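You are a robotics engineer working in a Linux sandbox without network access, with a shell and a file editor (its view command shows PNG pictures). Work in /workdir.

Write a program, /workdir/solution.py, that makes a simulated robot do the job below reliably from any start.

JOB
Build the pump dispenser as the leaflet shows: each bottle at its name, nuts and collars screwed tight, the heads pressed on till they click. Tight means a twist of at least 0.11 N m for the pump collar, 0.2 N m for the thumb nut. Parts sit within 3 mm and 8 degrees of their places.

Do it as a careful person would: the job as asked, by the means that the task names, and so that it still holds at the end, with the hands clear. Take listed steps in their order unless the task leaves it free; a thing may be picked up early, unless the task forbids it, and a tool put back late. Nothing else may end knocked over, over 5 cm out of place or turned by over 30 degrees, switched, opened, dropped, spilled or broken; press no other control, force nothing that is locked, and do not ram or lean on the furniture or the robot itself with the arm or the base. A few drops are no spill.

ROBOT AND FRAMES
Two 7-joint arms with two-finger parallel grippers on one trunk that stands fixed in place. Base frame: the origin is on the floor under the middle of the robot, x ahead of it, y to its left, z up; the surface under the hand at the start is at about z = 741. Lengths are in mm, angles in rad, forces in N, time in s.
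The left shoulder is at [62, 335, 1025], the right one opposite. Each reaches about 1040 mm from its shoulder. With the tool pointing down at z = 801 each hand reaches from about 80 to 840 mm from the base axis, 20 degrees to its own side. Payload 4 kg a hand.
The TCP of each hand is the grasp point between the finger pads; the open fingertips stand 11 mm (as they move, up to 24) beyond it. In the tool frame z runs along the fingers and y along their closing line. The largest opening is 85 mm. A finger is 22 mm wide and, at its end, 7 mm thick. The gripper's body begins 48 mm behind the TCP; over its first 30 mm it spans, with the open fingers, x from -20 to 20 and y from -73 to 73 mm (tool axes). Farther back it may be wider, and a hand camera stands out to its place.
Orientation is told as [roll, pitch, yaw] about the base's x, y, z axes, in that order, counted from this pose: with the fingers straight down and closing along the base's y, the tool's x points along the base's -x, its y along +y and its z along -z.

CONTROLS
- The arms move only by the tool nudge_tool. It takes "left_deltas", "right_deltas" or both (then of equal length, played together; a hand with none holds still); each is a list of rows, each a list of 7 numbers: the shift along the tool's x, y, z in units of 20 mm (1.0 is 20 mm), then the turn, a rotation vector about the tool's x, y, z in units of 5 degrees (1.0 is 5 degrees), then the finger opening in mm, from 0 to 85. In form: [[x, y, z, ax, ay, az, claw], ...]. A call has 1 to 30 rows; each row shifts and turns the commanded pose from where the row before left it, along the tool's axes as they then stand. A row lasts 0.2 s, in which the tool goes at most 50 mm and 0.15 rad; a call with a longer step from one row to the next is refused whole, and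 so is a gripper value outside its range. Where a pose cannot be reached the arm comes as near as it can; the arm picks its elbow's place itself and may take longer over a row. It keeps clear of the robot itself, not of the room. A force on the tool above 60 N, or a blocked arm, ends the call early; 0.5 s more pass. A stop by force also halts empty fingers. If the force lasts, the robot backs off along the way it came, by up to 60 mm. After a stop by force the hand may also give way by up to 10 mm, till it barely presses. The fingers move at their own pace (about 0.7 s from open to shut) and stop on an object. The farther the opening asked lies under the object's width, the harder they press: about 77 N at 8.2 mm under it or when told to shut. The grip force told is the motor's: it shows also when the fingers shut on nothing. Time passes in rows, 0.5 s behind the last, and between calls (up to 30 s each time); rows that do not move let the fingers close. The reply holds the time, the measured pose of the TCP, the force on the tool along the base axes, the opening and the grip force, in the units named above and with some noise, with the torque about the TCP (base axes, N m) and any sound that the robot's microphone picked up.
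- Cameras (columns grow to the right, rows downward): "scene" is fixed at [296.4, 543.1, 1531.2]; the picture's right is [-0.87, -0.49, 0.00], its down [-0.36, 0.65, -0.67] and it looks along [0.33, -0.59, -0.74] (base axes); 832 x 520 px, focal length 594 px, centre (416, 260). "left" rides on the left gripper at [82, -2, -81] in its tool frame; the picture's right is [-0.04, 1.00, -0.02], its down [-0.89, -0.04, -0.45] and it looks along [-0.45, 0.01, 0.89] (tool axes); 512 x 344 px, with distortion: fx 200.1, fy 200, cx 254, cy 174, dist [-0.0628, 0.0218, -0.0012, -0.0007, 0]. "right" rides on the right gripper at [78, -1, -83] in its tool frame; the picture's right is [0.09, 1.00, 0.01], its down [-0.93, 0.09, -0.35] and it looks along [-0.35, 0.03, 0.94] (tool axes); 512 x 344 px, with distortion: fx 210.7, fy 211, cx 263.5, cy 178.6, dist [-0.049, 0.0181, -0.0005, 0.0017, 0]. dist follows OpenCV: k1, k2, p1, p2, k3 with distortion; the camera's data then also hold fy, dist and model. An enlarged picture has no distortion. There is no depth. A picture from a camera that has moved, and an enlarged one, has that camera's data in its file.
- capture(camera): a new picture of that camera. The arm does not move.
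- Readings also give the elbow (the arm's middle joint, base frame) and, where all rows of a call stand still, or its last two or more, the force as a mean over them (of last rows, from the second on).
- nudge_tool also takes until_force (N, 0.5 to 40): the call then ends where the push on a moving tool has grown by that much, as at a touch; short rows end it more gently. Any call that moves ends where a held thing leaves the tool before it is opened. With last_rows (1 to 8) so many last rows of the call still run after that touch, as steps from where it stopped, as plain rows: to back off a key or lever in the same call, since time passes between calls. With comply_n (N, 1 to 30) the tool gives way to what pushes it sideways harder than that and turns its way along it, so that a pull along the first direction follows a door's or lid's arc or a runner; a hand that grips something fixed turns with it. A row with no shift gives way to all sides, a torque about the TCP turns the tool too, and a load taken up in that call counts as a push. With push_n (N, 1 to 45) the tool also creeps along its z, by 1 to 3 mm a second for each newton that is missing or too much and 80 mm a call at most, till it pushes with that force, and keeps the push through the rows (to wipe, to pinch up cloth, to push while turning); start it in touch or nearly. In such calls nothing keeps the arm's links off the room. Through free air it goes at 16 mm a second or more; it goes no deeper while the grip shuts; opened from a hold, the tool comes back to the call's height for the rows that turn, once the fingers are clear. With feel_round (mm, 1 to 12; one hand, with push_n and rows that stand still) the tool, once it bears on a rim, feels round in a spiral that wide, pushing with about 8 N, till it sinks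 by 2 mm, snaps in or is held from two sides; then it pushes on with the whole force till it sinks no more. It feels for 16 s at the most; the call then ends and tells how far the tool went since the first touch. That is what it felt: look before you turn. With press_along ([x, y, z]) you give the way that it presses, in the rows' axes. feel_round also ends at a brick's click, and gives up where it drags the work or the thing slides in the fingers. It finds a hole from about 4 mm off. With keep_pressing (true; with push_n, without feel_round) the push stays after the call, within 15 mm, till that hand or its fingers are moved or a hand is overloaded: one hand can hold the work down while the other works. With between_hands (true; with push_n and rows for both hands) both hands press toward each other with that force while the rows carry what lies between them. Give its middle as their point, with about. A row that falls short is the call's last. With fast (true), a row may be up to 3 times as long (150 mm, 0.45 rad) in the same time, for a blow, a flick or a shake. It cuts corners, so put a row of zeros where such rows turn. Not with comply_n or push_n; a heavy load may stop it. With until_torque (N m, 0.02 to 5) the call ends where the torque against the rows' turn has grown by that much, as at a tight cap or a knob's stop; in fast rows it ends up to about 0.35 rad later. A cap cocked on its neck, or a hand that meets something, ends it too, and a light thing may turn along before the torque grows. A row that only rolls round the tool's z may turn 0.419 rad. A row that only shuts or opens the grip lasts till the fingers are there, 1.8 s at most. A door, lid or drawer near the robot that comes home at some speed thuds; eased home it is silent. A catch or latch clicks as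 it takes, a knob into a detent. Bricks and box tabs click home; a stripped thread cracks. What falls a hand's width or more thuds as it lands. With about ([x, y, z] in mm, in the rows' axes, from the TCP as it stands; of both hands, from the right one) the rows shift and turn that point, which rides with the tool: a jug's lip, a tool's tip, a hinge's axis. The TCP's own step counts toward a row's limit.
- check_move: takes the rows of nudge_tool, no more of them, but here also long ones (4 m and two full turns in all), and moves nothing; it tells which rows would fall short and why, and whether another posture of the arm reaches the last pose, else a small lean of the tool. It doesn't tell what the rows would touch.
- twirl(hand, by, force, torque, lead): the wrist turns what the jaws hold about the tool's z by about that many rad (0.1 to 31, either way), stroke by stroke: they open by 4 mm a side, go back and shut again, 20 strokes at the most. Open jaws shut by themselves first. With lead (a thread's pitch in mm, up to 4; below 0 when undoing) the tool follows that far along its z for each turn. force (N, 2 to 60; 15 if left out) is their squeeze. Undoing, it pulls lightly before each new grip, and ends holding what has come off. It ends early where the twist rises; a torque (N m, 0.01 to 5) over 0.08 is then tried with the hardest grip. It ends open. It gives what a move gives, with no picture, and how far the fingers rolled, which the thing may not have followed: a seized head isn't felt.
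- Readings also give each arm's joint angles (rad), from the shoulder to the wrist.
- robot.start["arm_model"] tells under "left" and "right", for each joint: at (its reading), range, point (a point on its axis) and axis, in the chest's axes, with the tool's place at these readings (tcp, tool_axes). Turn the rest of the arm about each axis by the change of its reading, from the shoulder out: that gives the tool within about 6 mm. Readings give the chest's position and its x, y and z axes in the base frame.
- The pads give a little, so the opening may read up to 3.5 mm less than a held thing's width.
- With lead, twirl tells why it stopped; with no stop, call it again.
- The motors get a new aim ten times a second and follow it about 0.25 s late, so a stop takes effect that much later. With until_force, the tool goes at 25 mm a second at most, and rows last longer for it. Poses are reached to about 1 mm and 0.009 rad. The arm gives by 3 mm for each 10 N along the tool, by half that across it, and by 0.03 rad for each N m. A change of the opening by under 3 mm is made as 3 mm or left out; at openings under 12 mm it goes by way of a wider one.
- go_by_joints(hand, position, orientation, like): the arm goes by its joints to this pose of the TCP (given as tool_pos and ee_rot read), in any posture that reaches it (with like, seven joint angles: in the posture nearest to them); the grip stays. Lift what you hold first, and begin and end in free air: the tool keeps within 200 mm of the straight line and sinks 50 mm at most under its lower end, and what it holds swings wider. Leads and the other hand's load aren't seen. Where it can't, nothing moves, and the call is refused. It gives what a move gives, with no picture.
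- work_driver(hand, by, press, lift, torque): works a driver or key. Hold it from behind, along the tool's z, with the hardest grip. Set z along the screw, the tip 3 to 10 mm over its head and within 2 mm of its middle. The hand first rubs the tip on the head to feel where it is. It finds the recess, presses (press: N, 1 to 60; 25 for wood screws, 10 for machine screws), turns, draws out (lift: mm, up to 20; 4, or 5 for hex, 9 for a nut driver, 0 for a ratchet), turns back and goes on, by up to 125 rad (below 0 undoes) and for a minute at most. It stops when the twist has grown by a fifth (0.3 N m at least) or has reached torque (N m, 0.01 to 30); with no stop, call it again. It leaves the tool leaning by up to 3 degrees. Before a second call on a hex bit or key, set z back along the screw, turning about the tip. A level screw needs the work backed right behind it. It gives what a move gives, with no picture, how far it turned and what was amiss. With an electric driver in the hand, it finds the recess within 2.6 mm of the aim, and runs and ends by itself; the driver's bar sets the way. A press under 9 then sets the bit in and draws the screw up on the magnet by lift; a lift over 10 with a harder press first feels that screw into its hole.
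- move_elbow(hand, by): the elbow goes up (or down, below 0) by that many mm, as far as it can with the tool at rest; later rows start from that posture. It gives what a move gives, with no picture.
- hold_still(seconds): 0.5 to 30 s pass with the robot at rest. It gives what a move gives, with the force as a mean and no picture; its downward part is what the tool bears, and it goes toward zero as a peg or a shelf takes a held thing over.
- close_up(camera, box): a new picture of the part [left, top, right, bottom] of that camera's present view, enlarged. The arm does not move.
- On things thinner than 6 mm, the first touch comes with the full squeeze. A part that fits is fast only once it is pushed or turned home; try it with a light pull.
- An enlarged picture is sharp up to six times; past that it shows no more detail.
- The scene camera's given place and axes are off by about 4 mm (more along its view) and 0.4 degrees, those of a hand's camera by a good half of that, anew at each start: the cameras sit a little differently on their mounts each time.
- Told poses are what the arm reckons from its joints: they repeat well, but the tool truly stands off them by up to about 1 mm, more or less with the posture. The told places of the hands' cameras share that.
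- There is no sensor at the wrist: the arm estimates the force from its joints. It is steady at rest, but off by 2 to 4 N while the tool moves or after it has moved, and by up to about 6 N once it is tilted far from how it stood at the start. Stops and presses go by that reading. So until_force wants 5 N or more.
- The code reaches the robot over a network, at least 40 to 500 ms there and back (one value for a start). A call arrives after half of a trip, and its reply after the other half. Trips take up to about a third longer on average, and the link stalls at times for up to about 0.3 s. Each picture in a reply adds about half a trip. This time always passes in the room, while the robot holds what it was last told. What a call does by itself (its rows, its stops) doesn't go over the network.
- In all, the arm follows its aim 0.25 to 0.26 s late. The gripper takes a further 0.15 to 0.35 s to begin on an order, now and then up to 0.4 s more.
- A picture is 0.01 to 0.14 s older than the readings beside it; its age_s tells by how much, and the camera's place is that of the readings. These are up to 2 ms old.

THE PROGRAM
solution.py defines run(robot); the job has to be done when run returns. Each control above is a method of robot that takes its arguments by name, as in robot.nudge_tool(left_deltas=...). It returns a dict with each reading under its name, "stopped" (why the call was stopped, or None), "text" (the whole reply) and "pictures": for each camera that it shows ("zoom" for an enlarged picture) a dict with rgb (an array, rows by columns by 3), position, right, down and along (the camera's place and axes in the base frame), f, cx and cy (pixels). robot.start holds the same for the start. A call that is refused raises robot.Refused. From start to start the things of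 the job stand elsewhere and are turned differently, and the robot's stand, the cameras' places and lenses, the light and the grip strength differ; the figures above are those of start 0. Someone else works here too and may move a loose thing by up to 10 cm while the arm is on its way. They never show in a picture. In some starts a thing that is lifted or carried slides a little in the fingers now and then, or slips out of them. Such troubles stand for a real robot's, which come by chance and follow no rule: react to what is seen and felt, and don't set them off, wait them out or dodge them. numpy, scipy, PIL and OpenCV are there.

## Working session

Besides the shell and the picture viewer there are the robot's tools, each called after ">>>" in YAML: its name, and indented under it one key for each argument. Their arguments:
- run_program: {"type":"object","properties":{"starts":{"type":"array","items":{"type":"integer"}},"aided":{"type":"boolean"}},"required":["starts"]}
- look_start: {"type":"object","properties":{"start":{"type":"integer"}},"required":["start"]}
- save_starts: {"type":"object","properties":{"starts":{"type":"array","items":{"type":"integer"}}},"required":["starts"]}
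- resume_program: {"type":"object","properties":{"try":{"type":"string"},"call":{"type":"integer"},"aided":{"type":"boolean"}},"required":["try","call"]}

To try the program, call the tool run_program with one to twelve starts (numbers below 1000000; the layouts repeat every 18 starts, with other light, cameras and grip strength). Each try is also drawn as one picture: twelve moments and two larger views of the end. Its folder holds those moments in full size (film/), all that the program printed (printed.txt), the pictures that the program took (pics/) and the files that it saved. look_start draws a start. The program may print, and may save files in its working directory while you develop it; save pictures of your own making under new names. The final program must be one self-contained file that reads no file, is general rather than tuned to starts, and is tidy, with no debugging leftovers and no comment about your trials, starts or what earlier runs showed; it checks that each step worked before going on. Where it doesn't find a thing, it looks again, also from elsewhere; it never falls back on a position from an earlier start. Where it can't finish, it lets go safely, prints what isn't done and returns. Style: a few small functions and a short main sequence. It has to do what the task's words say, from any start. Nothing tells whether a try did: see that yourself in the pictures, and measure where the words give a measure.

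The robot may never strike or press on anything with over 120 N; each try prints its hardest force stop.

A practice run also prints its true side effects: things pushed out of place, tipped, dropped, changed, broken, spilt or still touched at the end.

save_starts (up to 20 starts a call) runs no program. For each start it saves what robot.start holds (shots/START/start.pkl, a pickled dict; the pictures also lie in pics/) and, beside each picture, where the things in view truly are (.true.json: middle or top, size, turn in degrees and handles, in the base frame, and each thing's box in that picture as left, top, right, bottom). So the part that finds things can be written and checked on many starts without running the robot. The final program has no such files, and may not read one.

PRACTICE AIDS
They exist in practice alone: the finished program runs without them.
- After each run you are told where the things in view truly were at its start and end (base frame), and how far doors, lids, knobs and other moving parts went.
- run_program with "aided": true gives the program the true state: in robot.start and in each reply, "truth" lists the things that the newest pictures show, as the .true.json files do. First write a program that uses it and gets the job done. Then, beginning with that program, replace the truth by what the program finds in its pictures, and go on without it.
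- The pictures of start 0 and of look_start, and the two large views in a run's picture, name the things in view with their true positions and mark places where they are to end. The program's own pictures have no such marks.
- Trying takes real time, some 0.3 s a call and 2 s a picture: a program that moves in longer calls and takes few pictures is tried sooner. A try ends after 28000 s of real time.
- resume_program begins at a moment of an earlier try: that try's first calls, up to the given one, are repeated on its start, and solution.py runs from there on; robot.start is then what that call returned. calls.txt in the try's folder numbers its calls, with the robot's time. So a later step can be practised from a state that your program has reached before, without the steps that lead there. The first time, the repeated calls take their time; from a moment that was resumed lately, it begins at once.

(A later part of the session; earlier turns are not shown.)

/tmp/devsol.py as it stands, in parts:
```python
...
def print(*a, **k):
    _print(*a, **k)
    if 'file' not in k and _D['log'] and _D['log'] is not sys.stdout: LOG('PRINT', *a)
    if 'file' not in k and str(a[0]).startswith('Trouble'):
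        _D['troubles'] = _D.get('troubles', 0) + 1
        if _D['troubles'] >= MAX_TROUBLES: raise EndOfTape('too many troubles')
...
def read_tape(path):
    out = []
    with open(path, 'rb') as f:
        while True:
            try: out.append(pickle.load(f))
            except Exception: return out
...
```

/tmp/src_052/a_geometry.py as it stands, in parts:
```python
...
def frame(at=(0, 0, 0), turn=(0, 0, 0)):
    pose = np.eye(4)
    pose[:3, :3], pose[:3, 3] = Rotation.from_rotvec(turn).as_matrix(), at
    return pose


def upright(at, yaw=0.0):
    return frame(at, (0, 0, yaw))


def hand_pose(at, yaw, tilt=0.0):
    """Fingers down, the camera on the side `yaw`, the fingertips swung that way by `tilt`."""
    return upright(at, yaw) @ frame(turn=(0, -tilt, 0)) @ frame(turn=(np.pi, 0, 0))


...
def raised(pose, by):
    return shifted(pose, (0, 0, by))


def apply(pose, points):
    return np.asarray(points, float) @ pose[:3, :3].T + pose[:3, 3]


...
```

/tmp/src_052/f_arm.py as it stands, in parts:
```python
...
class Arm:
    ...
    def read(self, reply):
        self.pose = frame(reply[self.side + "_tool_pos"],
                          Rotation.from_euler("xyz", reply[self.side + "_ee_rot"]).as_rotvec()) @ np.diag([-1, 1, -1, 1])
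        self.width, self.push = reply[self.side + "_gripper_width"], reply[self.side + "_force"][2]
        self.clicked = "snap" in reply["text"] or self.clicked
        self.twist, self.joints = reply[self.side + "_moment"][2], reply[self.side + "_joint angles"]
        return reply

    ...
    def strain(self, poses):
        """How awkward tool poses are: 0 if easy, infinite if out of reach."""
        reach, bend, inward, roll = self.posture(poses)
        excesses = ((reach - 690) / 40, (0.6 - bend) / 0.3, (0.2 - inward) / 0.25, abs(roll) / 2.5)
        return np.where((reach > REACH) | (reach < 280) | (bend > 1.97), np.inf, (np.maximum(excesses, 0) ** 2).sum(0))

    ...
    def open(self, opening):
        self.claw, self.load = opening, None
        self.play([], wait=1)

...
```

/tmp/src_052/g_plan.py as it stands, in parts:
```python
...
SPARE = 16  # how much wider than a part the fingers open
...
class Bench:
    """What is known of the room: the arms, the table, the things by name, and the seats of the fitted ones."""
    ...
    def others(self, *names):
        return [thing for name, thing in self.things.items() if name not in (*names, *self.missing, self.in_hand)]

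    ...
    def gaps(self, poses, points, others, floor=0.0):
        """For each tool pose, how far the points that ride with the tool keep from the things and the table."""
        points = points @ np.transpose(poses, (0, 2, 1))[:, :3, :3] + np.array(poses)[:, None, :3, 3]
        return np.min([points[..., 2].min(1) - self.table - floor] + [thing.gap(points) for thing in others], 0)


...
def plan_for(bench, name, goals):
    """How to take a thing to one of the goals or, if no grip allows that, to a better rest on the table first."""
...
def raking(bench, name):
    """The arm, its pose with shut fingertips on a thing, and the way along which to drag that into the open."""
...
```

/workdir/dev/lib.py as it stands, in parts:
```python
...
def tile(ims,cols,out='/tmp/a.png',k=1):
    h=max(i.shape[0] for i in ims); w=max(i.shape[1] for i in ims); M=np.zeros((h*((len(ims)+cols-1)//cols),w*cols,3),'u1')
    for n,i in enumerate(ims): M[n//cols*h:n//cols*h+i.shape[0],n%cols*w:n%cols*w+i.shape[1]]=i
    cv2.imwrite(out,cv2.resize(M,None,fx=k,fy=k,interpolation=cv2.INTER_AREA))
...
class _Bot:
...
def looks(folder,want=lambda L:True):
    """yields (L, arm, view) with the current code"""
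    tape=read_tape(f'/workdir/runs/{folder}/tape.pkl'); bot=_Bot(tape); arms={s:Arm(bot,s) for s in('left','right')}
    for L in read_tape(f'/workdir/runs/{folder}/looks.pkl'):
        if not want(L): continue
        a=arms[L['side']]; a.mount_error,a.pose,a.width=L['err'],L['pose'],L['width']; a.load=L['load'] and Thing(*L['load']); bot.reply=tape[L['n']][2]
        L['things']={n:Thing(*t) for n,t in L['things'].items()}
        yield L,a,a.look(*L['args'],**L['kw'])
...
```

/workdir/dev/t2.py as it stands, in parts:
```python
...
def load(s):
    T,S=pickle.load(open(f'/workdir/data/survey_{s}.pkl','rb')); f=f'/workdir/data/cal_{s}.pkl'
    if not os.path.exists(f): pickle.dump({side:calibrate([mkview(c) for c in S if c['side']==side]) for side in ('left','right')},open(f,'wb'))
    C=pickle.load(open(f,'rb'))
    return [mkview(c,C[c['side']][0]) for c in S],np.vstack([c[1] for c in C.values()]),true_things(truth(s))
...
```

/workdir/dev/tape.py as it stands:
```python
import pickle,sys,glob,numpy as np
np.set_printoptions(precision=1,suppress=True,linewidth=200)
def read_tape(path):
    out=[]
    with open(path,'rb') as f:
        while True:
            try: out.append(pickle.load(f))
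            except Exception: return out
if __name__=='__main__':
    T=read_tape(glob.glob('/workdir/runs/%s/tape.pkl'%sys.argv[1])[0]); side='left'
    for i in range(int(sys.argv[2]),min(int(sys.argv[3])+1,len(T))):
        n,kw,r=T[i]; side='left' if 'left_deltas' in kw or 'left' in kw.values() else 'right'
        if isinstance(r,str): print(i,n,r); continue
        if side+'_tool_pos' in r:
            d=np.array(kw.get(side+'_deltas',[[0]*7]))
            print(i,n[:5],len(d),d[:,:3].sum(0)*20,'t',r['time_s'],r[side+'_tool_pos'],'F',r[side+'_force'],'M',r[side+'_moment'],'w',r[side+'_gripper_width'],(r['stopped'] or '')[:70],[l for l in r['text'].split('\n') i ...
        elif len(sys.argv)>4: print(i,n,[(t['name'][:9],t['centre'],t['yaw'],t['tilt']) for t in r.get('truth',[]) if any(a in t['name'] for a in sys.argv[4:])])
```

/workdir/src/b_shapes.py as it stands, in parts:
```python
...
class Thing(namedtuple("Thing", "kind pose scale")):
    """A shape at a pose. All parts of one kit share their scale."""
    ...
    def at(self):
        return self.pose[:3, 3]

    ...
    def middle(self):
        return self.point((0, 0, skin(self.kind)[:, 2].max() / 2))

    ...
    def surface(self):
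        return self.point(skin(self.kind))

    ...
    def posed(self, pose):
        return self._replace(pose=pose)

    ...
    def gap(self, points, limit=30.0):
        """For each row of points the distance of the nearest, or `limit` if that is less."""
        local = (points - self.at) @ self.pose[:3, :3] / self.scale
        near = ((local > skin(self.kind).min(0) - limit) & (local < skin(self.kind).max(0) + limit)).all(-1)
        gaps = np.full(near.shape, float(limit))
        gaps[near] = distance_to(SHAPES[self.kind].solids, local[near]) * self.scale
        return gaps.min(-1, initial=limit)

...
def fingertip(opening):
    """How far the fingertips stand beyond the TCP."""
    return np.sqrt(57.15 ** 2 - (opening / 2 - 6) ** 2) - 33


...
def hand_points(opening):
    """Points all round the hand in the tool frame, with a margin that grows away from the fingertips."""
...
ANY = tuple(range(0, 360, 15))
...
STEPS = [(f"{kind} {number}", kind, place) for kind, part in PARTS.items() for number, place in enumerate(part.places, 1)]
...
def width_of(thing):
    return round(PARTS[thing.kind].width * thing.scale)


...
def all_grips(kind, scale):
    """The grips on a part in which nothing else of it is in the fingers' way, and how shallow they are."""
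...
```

View /tmp/a.png

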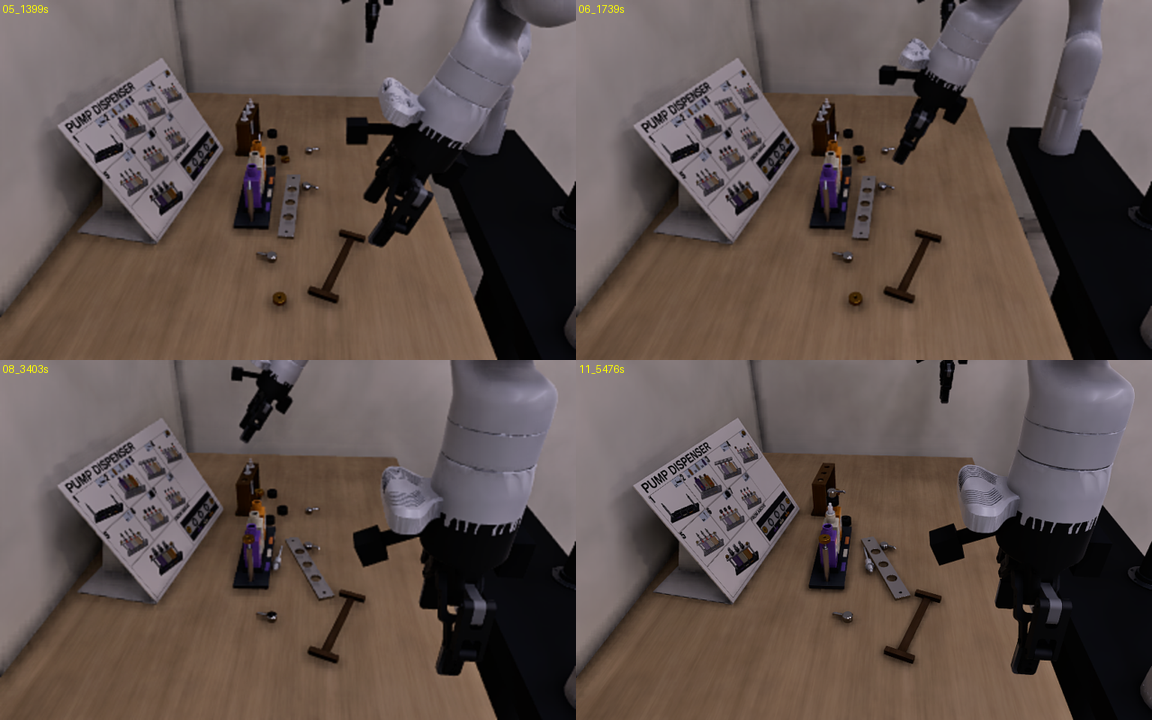

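```bash
cd /workdir; cat src/c_views.py src/d_fit.py src/e_find.py
```

```text
# ---------------------------------------------------------------- pictures

class View:
    """A picture without distortion, with the camera's pose and what the hand hides in it."""

    def __init__(self, picture, arm):
        self.told, self.arm = np.eye(4), arm
        self.told[:3] = np.transpose([picture[k] for k in ("right", "down", "along", "position")])
        self.pose = self.told @ arm.mount_error
        self.f, self.middle = picture["f"], np.array([picture["cx"], picture["cy"]]) - 0.5
        self.rgb = np.asarray(picture["rgb"], np.uint8)
        self.open, self.telling = np.ones((2, *self.rgb.shape[:2]), np.uint8)
        if "dist" in picture:
            self.straighten(picture["fy"], np.asarray(picture["dist"], float))
        self.tone = cv2.GaussianBlur(np.sqrt(self.rgb.astype(np.float32) + 4), (0, 0), 0.7)

    def straighten(self, fy, dist):
        cx, cy = self.middle
        lens, plain = ([[self.f, 0, cx], [0, f, cy], [0, 0, 1]] for f in (fy, self.f))
        maps = cv2.initUndistortRectifyMap(np.array(lens), dist, None, np.array(plain),
                                           self.open.shape[::-1], cv2.CV_32FC1)
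        self.rgb = cv2.remap(self.rgb, *maps, cv2.INTER_CUBIC, borderMode=cv2.BORDER_REPLICATE)
        self.open = cv2.remap(self.open, *maps, cv2.INTER_NEAREST)

    @property
    def eye(self):
        return self.pose[:3, 3]

    def project(self, points):
        local = (points - self.eye) @ self.pose[:3, :3]
        return self.middle + self.f * local[..., :2] / np.maximum(local[..., 2:], 1e-3)

    def hide(self, points):
        hull = cv2.convexHull(np.clip(self.project(points), -9e3, 9e3).astype(np.int32))
        cv2.fillConvexPoly(self.open, hull, 0)
        cv2.polylines(self.open, [hull], True, 0, 5)

    def hide_thing(self, thing):
        for solid in SHAPES[thing.kind].solids:
            foot = outline(solid, 3.0)[0]
            self.hide(thing.point(np.vstack([foot, foot + (0, 0, solid.high - solid.low)])))

    def without(self, things, wholly=False):
        """A copy of the view in which known things, or only their edges, do not count as signs of others."""
        view = copy.copy(self)
        view.open, view.telling = self.open.copy(), self.telling.copy()
        for thing in things:
            if wholly or not SHAPES[thing.kind].rims:
                view.hide_thing(thing)
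                continue
            spots = thing.point(shown_edges(self, thing, ())[0])
            for pixel, far in zip(np.round(self.project(spots)).astype(int).tolist(), length(spots - self.eye)):
                cv2.circle(view.telling, pixel, int(1 + 1.8 * self.f / far), 0, -1)
        return view

    def shows(self, pixels):
        return sample(self.open, pixels, cv2.INTER_NEAREST, cv2.BORDER_CONSTANT) > 0

    def tells(self, pixels):
        return self.shows(pixels) & (sample(self.telling, pixels, cv2.INTER_NEAREST) > 0)


def sample(image, pixels, how=cv2.INTER_LINEAR, border=cv2.BORDER_REPLICATE):
    grid = np.clip(pixels, -9e3, 9e3).astype(np.float32).reshape(len(pixels), -1, 2)
    return cv2.remap(image, grid, None, how, borderMode=border).reshape(pixels.shape[:-1] + image.shape[2:])


def features(view):
    """Rays, in the camera's frame, to the marked spots of a picture, and what these look like."""
    sift = cv2.SIFT_create(1500, contrastThreshold=0.008, enable_precise_upscale=True)
    spots, looks = sift.detectAndCompute(cv2.cvtColor(view.rgb, cv2.COLOR_RGB2GRAY),
                                         cv2.erode(view.open, np.ones((9, 9))))
    flat = (np.array([spot.pt for spot in spots]) - view.middle) / view.f
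    return unit(np.c_[flat, np.ones(len(flat))]), looks


def shared_spots(views):
    """For each spot seen twice: the numbers of the two views, and the two rays."""
    found = [features(view) for view in views]
    numbers, rays = [], []
    for i, j in itertools.combinations(range(len(views)), 2):
        if length(views[i].eye - views[j].eye) > 30:
            for best, second in cv2.BFMatcher().knnMatch(found[i][1], found[j][1], k=2):
                if best.distance < 0.8 * second.distance:
                    numbers.append((i, j))
                    rays.append((found[i][0][best.queryIdx], found[j][0][best.trainIdx]))
    return np.array(numbers), np.array(rays)


def crossings(cameras, numbers, rays):
    """Where each pair of rays meets, and by what angle the two miss each other."""
    a, b = np.einsum("nkij,nkj->kni", cameras[numbers][..., :3, :3], rays)
    eyes = cameras[numbers][..., :3, 3]
    base, across = eyes[:, 1] - eyes[:, 0], np.cross(a, b)
    miss = (across * base).sum(1) / np.hypot(length(np.cross(a, base)), length(np.cross(b, base)))
    far = (np.cross(base, b) * across).sum(1) / (across ** 2).sum(1)
    return eyes[:, 0] + far[:, None] * a, miss


def calibrate(views):
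    """The error of a hand camera's told pose, and the points in the room that its views share."""
    told = np.array([view.told for view in views])
    numbers, rays = shared_spots(views)
    points, miss = crossings(told, numbers, rays)
    good = (abs(miss) < 0.03) & (abs(points[:, 2] - 830) < 170)
    numbers, rays = numbers[good], rays[good]

    def misfit(x):
        miss = crossings(told @ frame(x[:3], x[3:] / 500), numbers, rays)[1]
        return np.r_[miss / 0.0012, x / 10]

    x = least_squares(misfit, np.zeros(6), loss="soft_l1").x
    x = least_squares(misfit, x, loss="cauchy").x
    error = frame(x[:3], x[3:] / 500)
    points, miss = crossings(told @ error, numbers, rays)
    return error, points[abs(miss) < 0.002]


# ---------------------------------------------------------------- fitting shapes to edges

def edge_normals(view, thing, points, ways):
    """Pixels of edge points, the edges' normals in the picture, and the size of a pixel there."""
    spots = thing.point(points)
    pixels = view.project(spots)
    along = unit(view.project(thing.point(points + 0.1 * ways)) - pixels)
    return pixels, along[:, ::-1] * (1, -1), abs((spots - view.eye) @ view.pose[:3, 2]) / view.f


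def match_edges(view, thing, points, ways, reach):
    """The edge points that have an edge of the picture within `reach` mm: points, pixels, normals, tolerances."""
    pixels, normals, grain = edge_normals(view, thing, points, ways)
    span = min(max(reach / np.median(grain), 1.5), 40)
    steps = np.arange(-span - 1, span + 1.1, 0.5)
    line = pixels[:, None] + steps[:, None] * normals[:, None]
    slopes = [sample(view.tone, line + 0.75 * way[:, None]) - sample(view.tone, line - 0.75 * way[:, None])
              for way in (normals, normals[:, ::-1] * (1, -1))]
    across, along = length(slopes[0]), length(slopes[1])
    before, here, after = across[:, :-2], across[:, 1:-1], across[:, 2:]
    peak = (here > before) & (here >= after) & (here > 0.25) & (here > 2 * along[:, 1:-1])
    merit = (peak & view.tells(line[:, 1:-1])) * here / (here + 1) * np.exp(-1.5 * (steps[1:-1] / span) ** 2)
    rows = np.flatnonzero(merit.max(1) > 0)
    best = merit[rows].argmax(1)
    a, b, c = before[rows, best], here[rows, best], after[rows, best]
    found = pixels[rows] + normals[rows] * (steps[best + 1] + 0.25 * (a - c) / (a - 2 * b + c))[:, None]
    return points[rows], found, normals[rows], np.hypot(0.3, reach / 6 / grain[rows])


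def edge_misfit(view, thing, matches):
    points, found, normals, tolerance = matches
    return ((view.project(thing.point(points)) - found) * normals).sum(1) / tolerance


def improve(misfit, x, trust):
    """A few robust Gauss-Newton steps on unknowns that are expected to be about 1 in size."""
    miss = misfit(x)
    slope = np.transpose([(misfit(x + step) - miss) / 0.01 for step in np.eye(len(x)) * 0.01])
    change = np.zeros(len(x))
    for _ in range(4):
        weighted = slope.T * trust / (1 + (miss + slope @ change) ** 2 / 2)
        change = -np.linalg.solve(weighted @ slope + np.eye(len(x)), weighted @ miss + x)
    return x + change


def shown_edges(view, thing, others):
    points, ways = thing.edges(view.eye, others)
    shown = view.shows(view.project(thing.point(points))) if len(points) else []
    return points[shown], ways[shown]


def fit(thing, views, freedom, reach=3.0, others=(), axes=None):
    """Moves a thing onto the edges in the views. Gives it and the share of its edges that were found.

    `freedom` tells how far it may be off: in mm along and in degrees about the `axes`, and in percent of its size.
    """
    axes = upright(thing.middle) if axes is None else axes
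    freedom = np.diag(freedom)[:, np.flatnonzero(freedom)]

    def varied(x):
        shift, turn, growth = np.split(freedom @ x, (3, 6))
        pose = axes @ frame(shift, np.radians(turn)) @ inverse(axes) @ thing.pose
        return Thing(thing.kind, pose, thing.scale * (1 + growth[0] / 100))

    def misfit(x):
        moved = varied(x)
        return np.concatenate([edge_misfit(view, moved, match) for view, match in matches])

    x = np.zeros(freedom.shape[1])
    for reaches in np.geomspace(reach, 0.7, 6).reshape(2, 3):
        edges = [(view, *shown_edges(view, varied(x), others)) for view in views]
        edges = [edge for edge in edges if len(edge[1]) > 12]
        for reach in reaches:
            matches = [(view, match_edges(view, varied(x), points, ways, reach)) for view, points, ways in edges]
            if sum(len(match[0]) for _, match in matches) < 10:
                return thing, 0.0
            x = improve(misfit, x, 0.2)
    return varied(x), (abs(misfit(x)) < 2.5).sum() / sum(len(edge[1]) for edge in edges)


# ---------------------------------------------------------------- finding things

GRAIN = 2.0
AREA = np.mgrid[250:1000:GRAIN, -640:640:GRAIN, 0:1][:, :, :, 0].transpose(1, 2, 0)
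FIXED = (0.1, 0.1, 0, 0, 0, 0, 0)
ROUND = ("nut", "pump", "collar")


def seen_from_above(view, z):
    """The picture laid on the level z, how good a view it gives of each spot, and where its edges count."""
    spots = AREA + (0, 0, z)
    pixels = view.project(spots)
    shown = cv2.erode(view.shows(pixels).astype(np.uint8), np.ones((5, 5)))
    weight = shown * np.maximum(unit(view.eye - spots)[..., 2], 0) ** 4
    return sample(view.tone, pixels), weight.astype(np.float32), view.tells(pixels)


def table_height(views):
    """The level on which the grain of the table agrees best between the views."""
    def agreement(z):
        grains = []
        for view in views:
            tone, weight, _ = seen_from_above(view, z)
            grain = tone[..., 1] - cv2.blur(tone[..., 1], (9, 9))
            grains.append(grain * weight * (cv2.blur(abs(grain), (11, 11)) < 0.15))
        return (np.sum(grains, 0) ** 2).sum() / np.square(grains).sum()

    rough = max(np.arange(717, 766, 6), key=agreement)
    return float(max(rough + np.arange(-3, 4, 1.5), key=agreement))


def edge_field(tone):
    """The direction of edges as a doubled angle, of length 1 where they are clear."""
    x, y = (cv2.Sobel(tone, cv2.CV_32F, *order, scale=1 / 8) for order in ((1, 0), (0, 1)))
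    xx, yy, xy = (x * x).sum(2), (y * y).sum(2), (x * y).sum(2)
    return np.dstack([xx - yy, 2 * xy]) / (xx + yy + 0.15)[..., None]


def doubled(normals):
    return np.stack([normals[:, 0] ** 2 - normals[:, 1] ** 2, 2 * normals[:, 0] * normals[:, 1]], 1)


def peaks(scores, least, apart):
    """Yields the spots and cells of the area that score best, the best first."""
    while scores.max() > least:
        cell = np.unravel_index(scores.argmax(), scores.shape)
        yield AREA[cell], cell
        cv2.circle(scores, (int(cell[1]), int(cell[0])), int(apart / GRAIN), -1, -1)


def sightings(samples, views):
    """Yields the samples, which lie at one spot, shifted to where the views suggest; the likeliest first."""
    first = samples[0]
    points, ways = first.edges(first.middle + (0, 0, 1000))
    heights = first.point(points)[:, 2]
    level = heights[0] if first.lean < 0.1 else np.sort(heights)[len(heights) // 2]
    points, ways = points[abs(heights - level) < 6], ways[abs(heights - level) < 6]
    layers = [seen_from_above(view, level) for view in views]
    field = sum(edge_field(tone) * (weight * tells)[..., None] for tone, weight, tells in layers)
    field /= sum(weight for _, weight, _ in layers)[..., None] + 0.05
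    best, which = np.full(field.shape[:2], -1.0), np.zeros(field.shape[:2], int)
    for number, thing in enumerate(samples):
        cells = np.round((thing.point(points) - thing.middle)[:, :2] / GRAIN).astype(int)
        normals = unit((ways @ thing.pose[:2, :3].T) * (1, -1))
        half = abs(cells).max(0)
        stencil = np.zeros((*(2 * half + 1), 2), np.float32)
        np.add.at(stencil, tuple((cells + half).T), doubled(normals) / len(cells))
        score = sum(cv2.filter2D(field[..., i], -1, stencil[..., i], borderType=cv2.BORDER_CONSTANT) for i in (0, 1))
        which[score > best] = number
        best = np.maximum(best, score)
    for spot, cell in peaks(best, 0.05, 16):
        thing = samples[which[cell]]
        yield thing.posed(shifted(thing.pose, spot - thing.middle * (1, 1, 0)))


def clutter(views, table, known):
    """For each spot on the table, how much there is to see round it, apart from the known things."""
    layers = [seen_from_above(view.without(known, wholly=True), table + 8) for view in views]
    slopes = sum(length(np.dstack(np.gradient(tone, axis=(0, 1)))) * weight for tone, weight, _ in layers)
    return cv2.GaussianBlur(slopes / (sum(weight for _, weight, _ in layers) + 0.1), (0, 0), 4)


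def facing(views, thing, others=(), count=5):
    """The views that show a thing best."""
    spot = thing.face[None]
    views = [view for view in views if view.shows(view.project(spot))[0]
             and all(other.gap(np.linspace(spot[0], view.eye, 40)[1:]) > 0 for other in others)]
    return sorted(views, key=lambda view: length((view.eye - spot[0]) * (2, 2, 1)) / view.f)[:count]


def best_guess(guesses, shifts, views, others=()):
    """Of the guesses, each with all the shifts, the one that lies best on the views' edges."""
    scores = np.zeros((len(guesses), len(shifts)))
    counts = np.full((len(guesses), 1), 10.0)
    for view in views:
        blur = max(0.3, 0.5 * float(view.f / length(view.eye - guesses[0].at)))
        field = edge_field(cv2.GaussianBlur(view.tone, (0, 0), blur) * max(1, blur)) * view.telling[..., None]
        for number, guess in enumerate(guesses):
            points, ways = shown_edges(view, guess, others)
            if len(points):
                normals = edge_normals(view, guess, points, ways)[1]
                found = sample(field, view.project(guess.point(points) + shifts[:, None]))
                scores[number] += (found * doubled(normals)).sum((1, 2))
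                counts[number] += len(points)
    number, shift = np.unravel_index((scores / counts).argmax(), scores.shape)
    return guesses[number].posed(shifted(guesses[number].pose, shifts[shift]))


def recognise(guess, views, spread, swing, others=(), level=False):
    """The thing within `spread` mm and `swing` degrees of the guess, and the share of its edges that were found."""
    sights = np.vstack([guess.at] + [np.linspace(guess.at, view.eye, 30) for view in views])
    others = [other for other in others if other.gap(sights, 200) < guess.span / 2 + 40]
    leans = abs(guess.pose[2, 2]) < 0.999
    turns, may_slope = leans or guess.kind not in ROUND, (leans or guess.span > 80) and not level
    step = 200 / guess.span
    yaws = np.radians(step * np.arange(-int(swing / step), swing / step)) if turns else [0]
    shifts = np.mgrid[-spread:spread + 1:2, -spread:spread + 1:2, 0:1].reshape(3, -1).T
    thing = best_guess([guess.turned(yaw) for yaw in yaws], shifts, views, others)
    may_rise = may_slope and (len(views) > 1 or guess.span > 80)
    return fit(thing, views, (4, 4, 4 * may_rise, 4 * may_slope, 4 * may_slope, 6 * turns, 0), 2.5, others)


def evidence(thing, rival, views, others):
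    """How many more than by chance are found of those edges of a thing that a rival does not share."""
    total = 0.0
    for view in (view.without([rival]) for view in views):
        points, ways = shown_edges(view, thing, others)
        own = view.tells(view.project(thing.point(points))) if len(points) else []
        if any(own):
            total += len(match_edges(view, thing, points[own], ways[own], 0.7)[0]) - 0.5 * sum(own)
    return total


def right_way_up(guess, views, others):
    """The thing near a guess, as it is or turned over, whichever the views bear out."""
    if (180, 0) not in PARTS[guess.kind].rests:
        return guess
    twin = guess.posed(frame(guess.middle, np.pi * guess.pose[:3, 1]) @ shifted(guess.pose, -guess.middle))
    one, other = (recognise(thing, views, 2, 12, others, level=True)[0] for thing in (guess, twin))
    return one if evidence(one, other, views, others) >= evidence(other, one, views, others) else other


def clearance(thing, others):
    return min(other.gap(thing.surface) for other in others)


def with_lean(guess, views, others):
    """The thing near a guess, leaning on another if it fits clearly better that way, and the share of its edges.

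    Those of its edges that could as well be the others' count half.
    """
    views = facing(views, guess, others)
    thing, share = recognise(right_way_up(guess, views, others), views, 2, 12, others)
    if clearance(thing, others) < 6:
        pivot, shifts = frame(thing.face), np.mgrid[-6:7:2, -6:7:2, -6:10:3].reshape(3, -1).T
        guesses = [thing.posed(pivot @ frame(turn=0.17 * unit(np.array([x, y, 0]))) @ inverse(pivot) @ thing.pose)
                   for x in (-1, 0, 1) for y in (-1, 0, 1)]
        tipped = best_of(recognise(best_guess([guess], shifts, views), views, 2, 12, others) for guess in guesses)
        thing, share = tipped if tipped[1] > share + 0.08 else (thing, share)
    return thing, (share + fit(thing, [view.without(others) for view in views], FIXED, 0.7, others)[1]) / 2


def likeness_beside(thing, views, others):
    """How well a thing would fit next to itself, as it does if it is only a stretch of some long edge."""
    ways = unit(thing.pose[:3, :3].T * (1, 1, 0))[abs(thing.pose[2, :3]) < 0.7] * 0.7 * thing.span
    views = facing(views, thing, others)
    return max(fit(thing.posed(shifted(thing.pose, way)), views, (1, 1, 0, 0, 0, 2, 0), 1, others)[1]
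               for way in (*ways, *-ways))


def overlap(one, other):
    """Whether the middle of one thing lies in, over or under the other."""
    plumb = np.outer(np.arange(-100, 100, 3), (0, 0, 1))
    return min(other.gap(one.middle + plumb), one.gap(other.middle + plumb)) < 2


def find(sample, views, count, others, possible=None, level=False):
    """Up to `count` likely things that lie as the sample does, clear of the others or else where it is `possible`."""
    on_end, step = abs(sample.pose[2, 2]) > 0.9, 400 / sample.span
    full = {"head": 360, "stand": 360, "bar": 180, "cradle": 180}.get(sample.kind.split()[0], 1) if on_end else 360
    possible = possible or (lambda guess: not any(overlap(guess, other) for other in others))
    guesses = sightings([sample.turned(yaw) for yaw in np.radians(np.arange(0, full, step))], views)
    guesses = (guess for guess in itertools.islice(guesses, count ** 2)
               if possible(guess) and len(facing(views, guess, others)) > 1)
    spread, swing = 2 if on_end else 14, 180 if sample.span < 80 else 4
    return [recognise(guess, facing(views, guess, others), spread, swing, others, level)
            for guess in itertools.islice(guesses, count)]


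def best_of(pairs):
    return max(pairs, key=lambda pair: pair[1], default=(None, 0.0))


def find_stand(views):
    """The stand, whose foot and size also give the table's height and the kit's scale."""
    level = table_height(views)
    guess = next(sightings([Thing("stand", upright((0, 0, level), yaw), scale) for scale in np.arange(0.9, 1.11, 0.025)
                            for yaw in np.radians(np.arange(-160, -19, 2))], views))
    return fit(guess, facing(views, guess, count=10), (4, 4, 3, 0, 0, 3, 3), 4)


def find_leaflet(points):
    """The leaflet is the plane that holds most of the marked points above the table."""
    corners = points[np.random.default_rng(0).permuted(np.tile(np.arange(len(points)), (300, 1)), axis=1)[:, :3]]
    normals = unit(np.cross(corners[:, 1] - corners[:, 0], corners[:, 2] - corners[:, 0]) + 1e-6)
    on_plane = abs(((points - corners[:, :1]) * normals[:, None]).sum(2)) < 3
    points = points[on_plane[on_plane.sum(1).argmax()]]
    normal = np.linalg.svd(points - points.mean(0), full_matrices=False)[2][2]
    normal *= np.sign(normal[2])
    pose = upright(points.mean(0), heading(normal) + np.pi / 2) @ frame(turn=(np.arccos(normal[2]), 0, 0))
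    flat = np.array(sorted(apply(inverse(pose), points).tolist()))
    patches = np.split(flat, np.flatnonzero(np.diff(flat[:, 0]) > 35) + 1)
    low, high = np.percentile(np.vstack([patch for patch in patches if len(patch) > len(flat) / 30]), (0.3, 99.7), 0)
    return Thing("leaflet", pose @ frame(((low[0] + high[0]) / 2, low[1] - 20, 0)), (high[0] - low[0] + 70) / 400)


def colour(views, spots):
    """The usual tone of some spots in the views."""
    tones = [sample(view.tone, pixels)[view.shows(pixels)] for view in views for pixels in [view.project(spots)]]
    return np.median(np.vstack(tones), 0)
```

```bash
cd /workdir; cat > dev/rakes.py <<'EOF'
exec(open('/workdir/dev/lib.py').read())
def rakes(folders):
    for d in folders.split():
        log=open(f'/workdir/runs/{d}/log.txt').read().split('\n'); Ls=read_tape(f'/workdir/runs/{d}/looks.pkl'); done=set()
        bot=_Bot([pickle.load(open(f'/workdir/runs/{d}/tape.pkl','rb'))])
        for l in log:
            if 'RAKE_OUT' not in l: continue
            n=int(l.split()[0]); name=' '.join(l.split()[3:5]); L=[L for L in Ls if L['n']>n]
            if not L or L[0]['n'] in done: continue
            L=L[0]; done.add(L['n']); b=Bench(bot)
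            b.things,b.missing,b.seats,b.table={n:Thing(*t) for n,t in L['things'].items()},L['missing']-{name},L['seats'],L['table']; b.scale=b.things['stand'].scale
            b.bar_rest=[x for x in Ls if 'bar 1' in x['things'] and 'bar 1' not in x['missing']][0]['things']['bar 1'][1][:3,3]
            kind,place=[(k,p) for nm,k,p in STEPS if nm==name][0]
            yield d,n,name,b,b.goals(kind,place)
EOF
cat > /tmp/t.py <<'EOF'
exec(open('/workdir/dev/rakes.py').read())
for d,n,name,b,goals in rakes('052_start1000 052_start1001'):
    t=b.things[name]; o=b.others(name)
    near=sorted((round(x.gap(t.surface,50)),k) for k,x in b.things.items() if k!=name and k not in b.missing)[:3]
    print(d,n,name,t.middle,'lean %.1f'%np.degrees(t.lean),'bottom %.1f'%(t.bottom-b.table),'mid %.1f'%(t.middle[2]-b.table),near,plan_for(b,name,goals)[0] is not None)
    if t.kind=='bar':
        b.things[name]=t.posed(upright((*t.at[:2],b.table),t.yaw)); print('   flat',plan_for(b,name,goals)[0] is not None)
        g,sh=all_grips('bar',t.scale); P=b.things[name].pose@g; op=width_of(t)+SPARE
        for p,s in zip(P,sh):
            if p[2,2]<-.9 and p[0,0]>0: print('      ',s,np.degrees(np.arccos(-p[2,2])).round(),apply(p,hand_points(op))[:,2].min()-b.table)
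        break
EOF
python3 /tmp/t.py; ls -d runs/*/ | while read d; do [ -f $d/looks.pkl ] && grep -lq RAKE_OUT $d/log.txt && echo $d; done
```

```text
052_start1000 280 bottle 2 [766.4 -26.2 760.1] lean 100.8 bottom 0.5 mid 24.1 [(2, 'stand'), (19, 'bottle 1'), (22, 'leaflet')] False
052_start1000 521 bar 1 [594.4 -54.2 741.5] lean 2.1 bottom 0.6 mid 5.5 [(5, 'head 2'), (21, 'nut 2'), (24, 'stand')] False
   flat False
       0.0 23.0 2.633083861488217
       2.0 23.0 4.480842926510718
       4.0 23.0 6.328601991533333
       0.0 15.0 2.731462813109488
       2.0 15.0 4.663314465687677
       4.0 15.0 6.595166118265752
       0.0 8.0 2.7911716647693083
       2.0 8.0 4.774061387517008
       4.0 8.0 6.756951110264595
       0.0 0.0 2.81118878146151
       2.0 0.0 4.81118878146151
       4.0 0.0 6.81118878146151
       0.0 8.0 2.7911716647693083
       2.0 8.0 4.774061387517008
       4.0 8.0 6.756951110264595
       0.0 15.0 2.731462813109488
       2.0 15.0 4.663314465687677
       4.0 15.0 6.595166118265752
       0.0 23.0 2.633083861488217
       2.0 23.0 4.480842926510718
       4.0 23.0 6.328601991533333
runs/032_start6/
runs/032_start9/
runs/051_start1005/
runs/052_start1000/
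runs/052_start1001/
```

```bash
cd /workdir; cat > /tmp/t.py <<'EOF'
exec(open('/workdir/dev/rakes.py').read())
for d,n,name,b,goals in rakes('051_start1005 052_start1000 052_start1001'):
    t=b.things[name]; o=b.others(name)
    near=sorted((round(x.gap(t.surface,50)),k) for k,x in b.things.items() if k!=name and k not in b.missing)[:3]
    print(d,n,name,t.middle,'lean %.1f'%np.degrees(t.lean),'bottom %.1f'%(t.bottom-b.table),'mid %.1f'%(t.middle[2]-b.table),near,plan_for(b,name,goals)[0] is not None)
    t0=time.time()
    try:
        arm,pose,way=raking(b,name); print('     ',arm.side,pose[:3,3],'tilt %.0f'%np.degrees(np.arccos(-pose[2,2])),way,'%.0fs'%(time.time()-t0))
    except Trouble as e: print('     ',e)
EOF
python3 /tmp/t.py; grep -n "DROP 6/15" runs/052_start1001/log.txt; awk '$1>=945 && $1<=975' runs/052_start1001/log.txt | grep -v "find" | cut -c1-220; ls runs/052_start1001/film; grep -B2 -A12 "PRESS\|level" runs/052_start1001/log.txt | head -5; awk '$1>=1255' runs/052_start1001/log.txt | cut -c1-220
```

```text
051_start1005 280 head 1 [462.1 -33.2 748.2] lean 85.0 bottom -1.2 mid 9.9 [(7, 'cradle'), (50, 'bar 1'), (50, 'bottle 1')] False
      left [461.2 -33.3 783. ] tilt 0 [-100.    0.    0.] 12s
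051_start1005 886 head 1 [441.8  -9.6 748.5] lean 81.6 bottom -1.2 mid 10.2 [(-5, 'cradle'), (50, 'bar 1'), (50, 'bottle 1')] False
      left [440.9  -9.4 783.6] tilt 0 [-100.    0.    0.] 9s
052_start1000 280 bottle 2 [766.4 -26.2 760.1] lean 100.8 bottom 0.5 mid 24.1 [(2, 'stand'), (19, 'bottle 1'), (22, 'leaflet')] False
      right [757.1 -26.9 813.7] tilt 14 [ 0. 50.  0.] 2s
052_start1000 521 bar 1 [594.4 -54.2 741.5] lean 2.1 bottom 0.6 mid 5.5 [(5, 'head 2'), (21, 'nut 2'), (24, 'stand')] False
      right [596.4 -52.2 771.7] tilt 14 [ 0. 50.  0.] 2s
052_start1000 572 bar 1 [595.7  -7.4 740.6] lean 1.0 bottom 0.1 mid 4.6 [(7, 'head 2'), (22, 'stand'), (47, 'bottle 1')] False
      left [597.7  -5.4 770.5] tilt 14 [ -0. -50.   0.] 3s
052_start1000 622 bar 1 [596.7 -51.3 741.3] lean 2.1 bottom 0.4 mid 5.3 [(8, 'head 2'), (21, 'stand'), (23, 'nut 2')] False
      right [598.7 -49.3 771.4] tilt 14 [ 0. 50.  0.] 2s
052_start1000 673 bar 1 [598.   -2.1 739. ] lean 3.3 bottom -1.9 mid 3.0 [(9, 'head 2'), (19, 'stand'), (44, 'bottle 1')] False
      left [600.4  -0.7 769.3] tilt 14 [ -0. -50.   0.] 2s
052_start1000 722 bar 1 [599.6 -49.2 740.8] lean 2.3 bottom -0.2 mid 4.7 [(10, 'head 2'), (16, 'stand'), (24, 'nut 2')] False
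      left [602.1 -47.8 771. ] tilt 14 [ 0. 50.  0.] 2s
052_start1000 986 pump 1 [626.1 -21.1 744. ] lean 86.6 bottom -1.0 mid 8.0 [(0, 'bar 1'), (1, 'stand'), (23, 'bottle 1')] False
      right [624.5  -0.2 778.7] tilt 29 [-86.6  50.    0. ] 7s
052_start1000 1042 pump 1 [624.9 -20.9 744.8] lean 86.1 bottom 0.2 mid 8.8 [(-1, 'bar 1'), (1, 'stand'), (24, 'bottle 1')] False
      right [623.5  -0.  779.7] tilt 29 [-86.6  50.    0. ] 7s
052_start1000 1098 pump 1 [625.7 -20.8 744.3] lean 86.5 bottom -0.5 mid 8.3 [(0, 'bar 1'), (0, 'stand'), (22, 'bottle 1')] False
      right [624.3   0.1 778.9] tilt 29 [-86.6  50.    0. ] 7s
052_start1000 1155 pump 1 [625.7 -20.6 745.6] lean 85.9 bottom 1.2 mid 9.6 [(0, 'bar 1'), (1, 'stand'), (23, 'bottle 1')] False
      right [624.2   0.2 780.6] tilt 29 [-86.6  50.    0. ] 7s
052_start1000 1222 pump 1 [625.8 -25.4 743.5] lean 84.0 bottom -0.8 mid 7.4 [(2, 'stand'), (12, 'bar 1'), (24, 'bottle 1')] False
      right [623.8  -4.6 779.4] tilt 29 [-25.9  96.6   0. ] 7s
052_start1001 954 pump 3 [ 665.1 -112.7  751.1] lean 76.5 bottom -0.8 mid 16.9 [(0, 'collar 1'), (0, 'stand'), (24, 'rack')] False
      right [615.3 -83.8 793.7] tilt 43 [-86.6  50.    0. ] 6s
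052_start1001 1020 collar 1 [ 852.1 -125.9  751.9] lean 91.0 bottom 0.1 mid 17.8 [(29, 'leaflet'), (37, 'rack'), (50, 'bar 1')] False
      no hand can get at the collar 1
484: 905 2356.2 DROP 6/15 pump@[ 684.5 -118.4  912.9] y113.5 l0.5
 948 2441.3 TRACK_DOWN pump 3
 954 2483.4    see pump@[663.8 -15.7 773.5] y-100.1 l0.0 moved [-0.5 -2.4  0. ] 0.0 share 0.45
 954 2483.4    see pump@[663.8 -15.7 773.5] y-100.1 l0.0 moved [ 0. -0.  0.] 0.0 share 0.42
 954 2483.4    see pump@[678.8 -25.7 774.9] y-92.6 l9.2 moved [ 0.5  2.5 -0.1] 7.9 share 0.39
 954 2483.4    see pump@[658.8 -33.3 769.1] y-107.0 l10.6 moved [-5.1  0.   0.2] -6.7 share 0.43
 954 2483.4    see pump@[656.1 -31.2 778.1] y-92.0 l10.3 moved [ 2.8 -3.1  0.1] 7.8 share 0.43
 954 2483.4    see pump@[683.1 -15.1 774.9] y-99.9 l9.5 moved [-0.4  0.5 -0.1] 0.1 share 0.42
 954 2483.4    see pump@[663.5 -15.4 770.5] y-100.1 l0.0 moved [-0.3  0.2  0. ] 0.0 share 0.46
 954 2483.4    see pump@[646.7 -17.4 784.2] y-94.2 l10.7 moved [-1.5 -1.7  0.2] 5.8 share 0.42
 954 2483.4    see pump@[678.9  -7.1 783.7] y-108.2 l8.3 moved [-3.5 -5.9 -0.3] -8.5 share 0.47
 954 2483.4    see pump@[666.8   2.8 784. ] y-105.5 l10.0 moved [1.  0.8 0.1] -5.3 share 0.44
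 954 2483.4    see pump@[652.1  -5.3 783.8] y-89.6 l8.7 moved [-1.3 -4.2 -0.2] 11.0 share 0.37
 954 2483.4    suspects 27s pump@[ 665.1 -112.7  751.1] y141.0 l76.5 0.79 | pump@[ 669.6 -112.2  765.7] y143.0 l86.4 0.71 | pump@[ 669.2 -112.4  763.8] y142.5 l83.7 0.70 |
 954 2483.4 RAKE_OUT pump 3
 954 2483.4 Trouble there is no clear way for the hand
 954 2483.4 WITHDRAW
 955 2514.7 FIT_PART pump 3 pump 60
 955 2514.7 RAKE_OUT pump 3
 955 2514.7 Trouble there is no clear way for the hand
 955 2514.7 WITHDRAW
 956 2525.2 FIT_PART pump 3 pump 60
 956 2525.2 RAKE_OUT pump 3
 956 2525.2 Trouble there is no clear way for the hand
 956 2525.2 WITHDRAW
 957 2535.6 FIT_PART pump 3 pump 60
 957 2535.6 RAKE_OUT pump 3
 957 2535.6 Trouble there is no clear way for the hand
 957 2535.6 WITHDRAW
 958 2545.9 FIT_PART pump 3 pump 60
 958 2545.9 RAKE_OUT pump 3
 958 2545.9 Trouble there is no clear way for the hand
 958 2545.9 GAVE UP pump 3
 958 2545.9 WITHDRAW
 959 2556.4 FIT_PART collar 1 collar -60
 959 2556.4 PICK_UP collar 1 right side-105 tilt-30
 962 2566.3    see collar@[ 665.7 -137.1  734.2] y0.0 l0.0 moved [0.7 1.1 0. ] 0.0 share 0.87
 964 2570.4    feel False off [-0.3  0.2 -0.5] push 1.9
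 967 2575.2    shut 34.9 at [ 663.3 -145.1  767. ] roll -1.3
 970 2578.9 INSERT right collar 1 -60 False
 971 2585.4 DROP 25/45 collar@[701.6  16.7 955.4] y-132.9 l49.8
 974 2589.3 Trouble dropped on purpose
 974 2589.3 WITHDRAW
00_0s.png
01_53s.png
02_143s.png
03_226s.png
04_431s.png
05_727s.png
06_1169s.png
07_1461s.png
08_1801s.png
09_2221s.png
10_2748s.png
11_3365s.png
1257 3334.0    nudges [+4 z929.7 F13] [+4 z929.7 F17] [+4 z928.5 F21] [+4 z928.4 F26]
1257 3334.0    ! nudge_tool None ['heard: snap']
1264 3343.0    nudges [-5 z924.0 F15] [-3 z924.0 F10] [-3 z924.1 F7]
1264 3343.0 TRUTH pump head [665.0, 50.0, 906.0] yaw -106.0 tilt 2
1264 3343.0    see head@[677.5  47.2 896.2] y-103.7 l0.0 moved [-4.6  0.2  0. ] -3.4 share 0.66
1268 3350.9    feel True off [-0.   0.1  7. ] push 0.4
1275 3359.0    nudges [+4 z937.7 F4] [+4 z937.5 F9] [-3 z937.6 F6]
1275 3359.0    see head@[676.6  47.2 896.2] y-104.2 l0.0 moved [-0.9  0.   0. ] -0.5 share 0.70
1275 3359.0 DONE head 2
1275 3359.0 PARK
1275 3359.0 WITHDRAW
1277 3364.7 END real 3121
```

```bash
cd /workdir; cat > dev/top.py <<'EOF'
def top(b,extra=(),lim=(380,1000,-420,420),k=1.0):
    im=np.full((int((lim[1]-lim[0])*k),int((lim[3]-lim[2])*k),3),255,'u1')
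    def dots(P,col):
        for p in P: cv2.circle(im,(int((lim[3]-p[1])*k),int((lim[1]-p[0])*k)),0,col,-1)
    for n,t in b.things.items():
        if n in b.missing: continue
        S=t.surface; dots(S[S[:,2]>b.table-5],(0,0,0)); 
        if n not in b.seats: cv2.putText(im,n,(int((lim[3]-t.middle[1])*k),int((lim[1]-t.middle[0])*k)),0,.35,(255,0,0))
    for P in extra: dots(P,(0,0,255))
    return im
EOF
cat > /tmp/t.py <<'EOF'
exec(open('/workdir/dev/rakes.py').read()); exec(open('/workdir/dev/top.py').read())
ims=[]
for d,n,name,b,goals in rakes('052_start1001'):
    t=b.things[name]; o=b.others(name); ims.append(top(b,[t.surface],lim=(500,1000,-350,250)))
    if 'collar' in name:
        for arm in b.arms:
          for tilt in np.arange(-4,5)*.25:
            row=''
            for yaw in np.radians(ANY):
                p=hand_pose((*t.middle[:2],t.surface[:,2].max()),yaw,tilt)@frame((9*np.sign(tilt),0,-fingertip(0)))
                if not np.isfinite(arm.strain(raised(p,30))): row+=' .'; continue
                g={k:b.gaps([raised(p,z) for z in (0,15,40,70,100,130)],hand_points(0),[x]).min() for k,x in b.things.items() if k!=name and k not in b.missing}
                k=min(g,key=g.get); row+=' '+(k[0] if g[k]<3 else 'O')
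            print(arm.side,tilt,row)
ims.append(cv2.resize(cv2.imread('runs/052_start1001/film/10_2748s.png'),None,fx=1,fy=1))
tile(ims,3)
EOF
python3 /tmp/t.py
```

```text
left -1.0  . . . . . . . . s b b b r . . . . . . . . . . .
left -0.75  . . . . . . . . . r r r . . . . . . . . . . . .
left -0.5  . . . . . . . . . . . . . . . . . . . . . . . .
left -0.25  . . . . . . . . . . . . . . . . . . . . . . . .
left 0.0  . . . . . . . . . . . . . . . . . . . . . . . .
left 0.25  . . . . . . . . . . . . . . . . . . . . . . . .
left 0.5  . . . . . . . . . . . . . . . . . . . . . . . .
left 0.75  . . . . . . . . . . . . . . . . . . . . . r r r
left 1.0  r . . . . . . . . . . . . . . . . . . . O b b r
right -1.0  . . . . . . . . . b b b r r r r r r . . . . . .
right -0.75  . . . . . . . . . . r r r r r r r . . . . . . .
right -0.5  . . . . . . . . . . r r r r r r r . . . . . . .
right -0.25  . . . . . . . . . . . . . . . . . . . . . . . .
right 0.0  . . . . . . . . . . . . . . . . . . . . . . . .
right 0.25  . . . . . . . . . . . . . . . . . . . . . . . .
right 0.5  r r r r r . . . . . . . . . . . . . . . . . r r
right 0.75  r r r r r . . . . . . . . . . . . . . . . . r r
right 1.0  r r r r r r . . . . . . . . . . . . . . . b b r
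```

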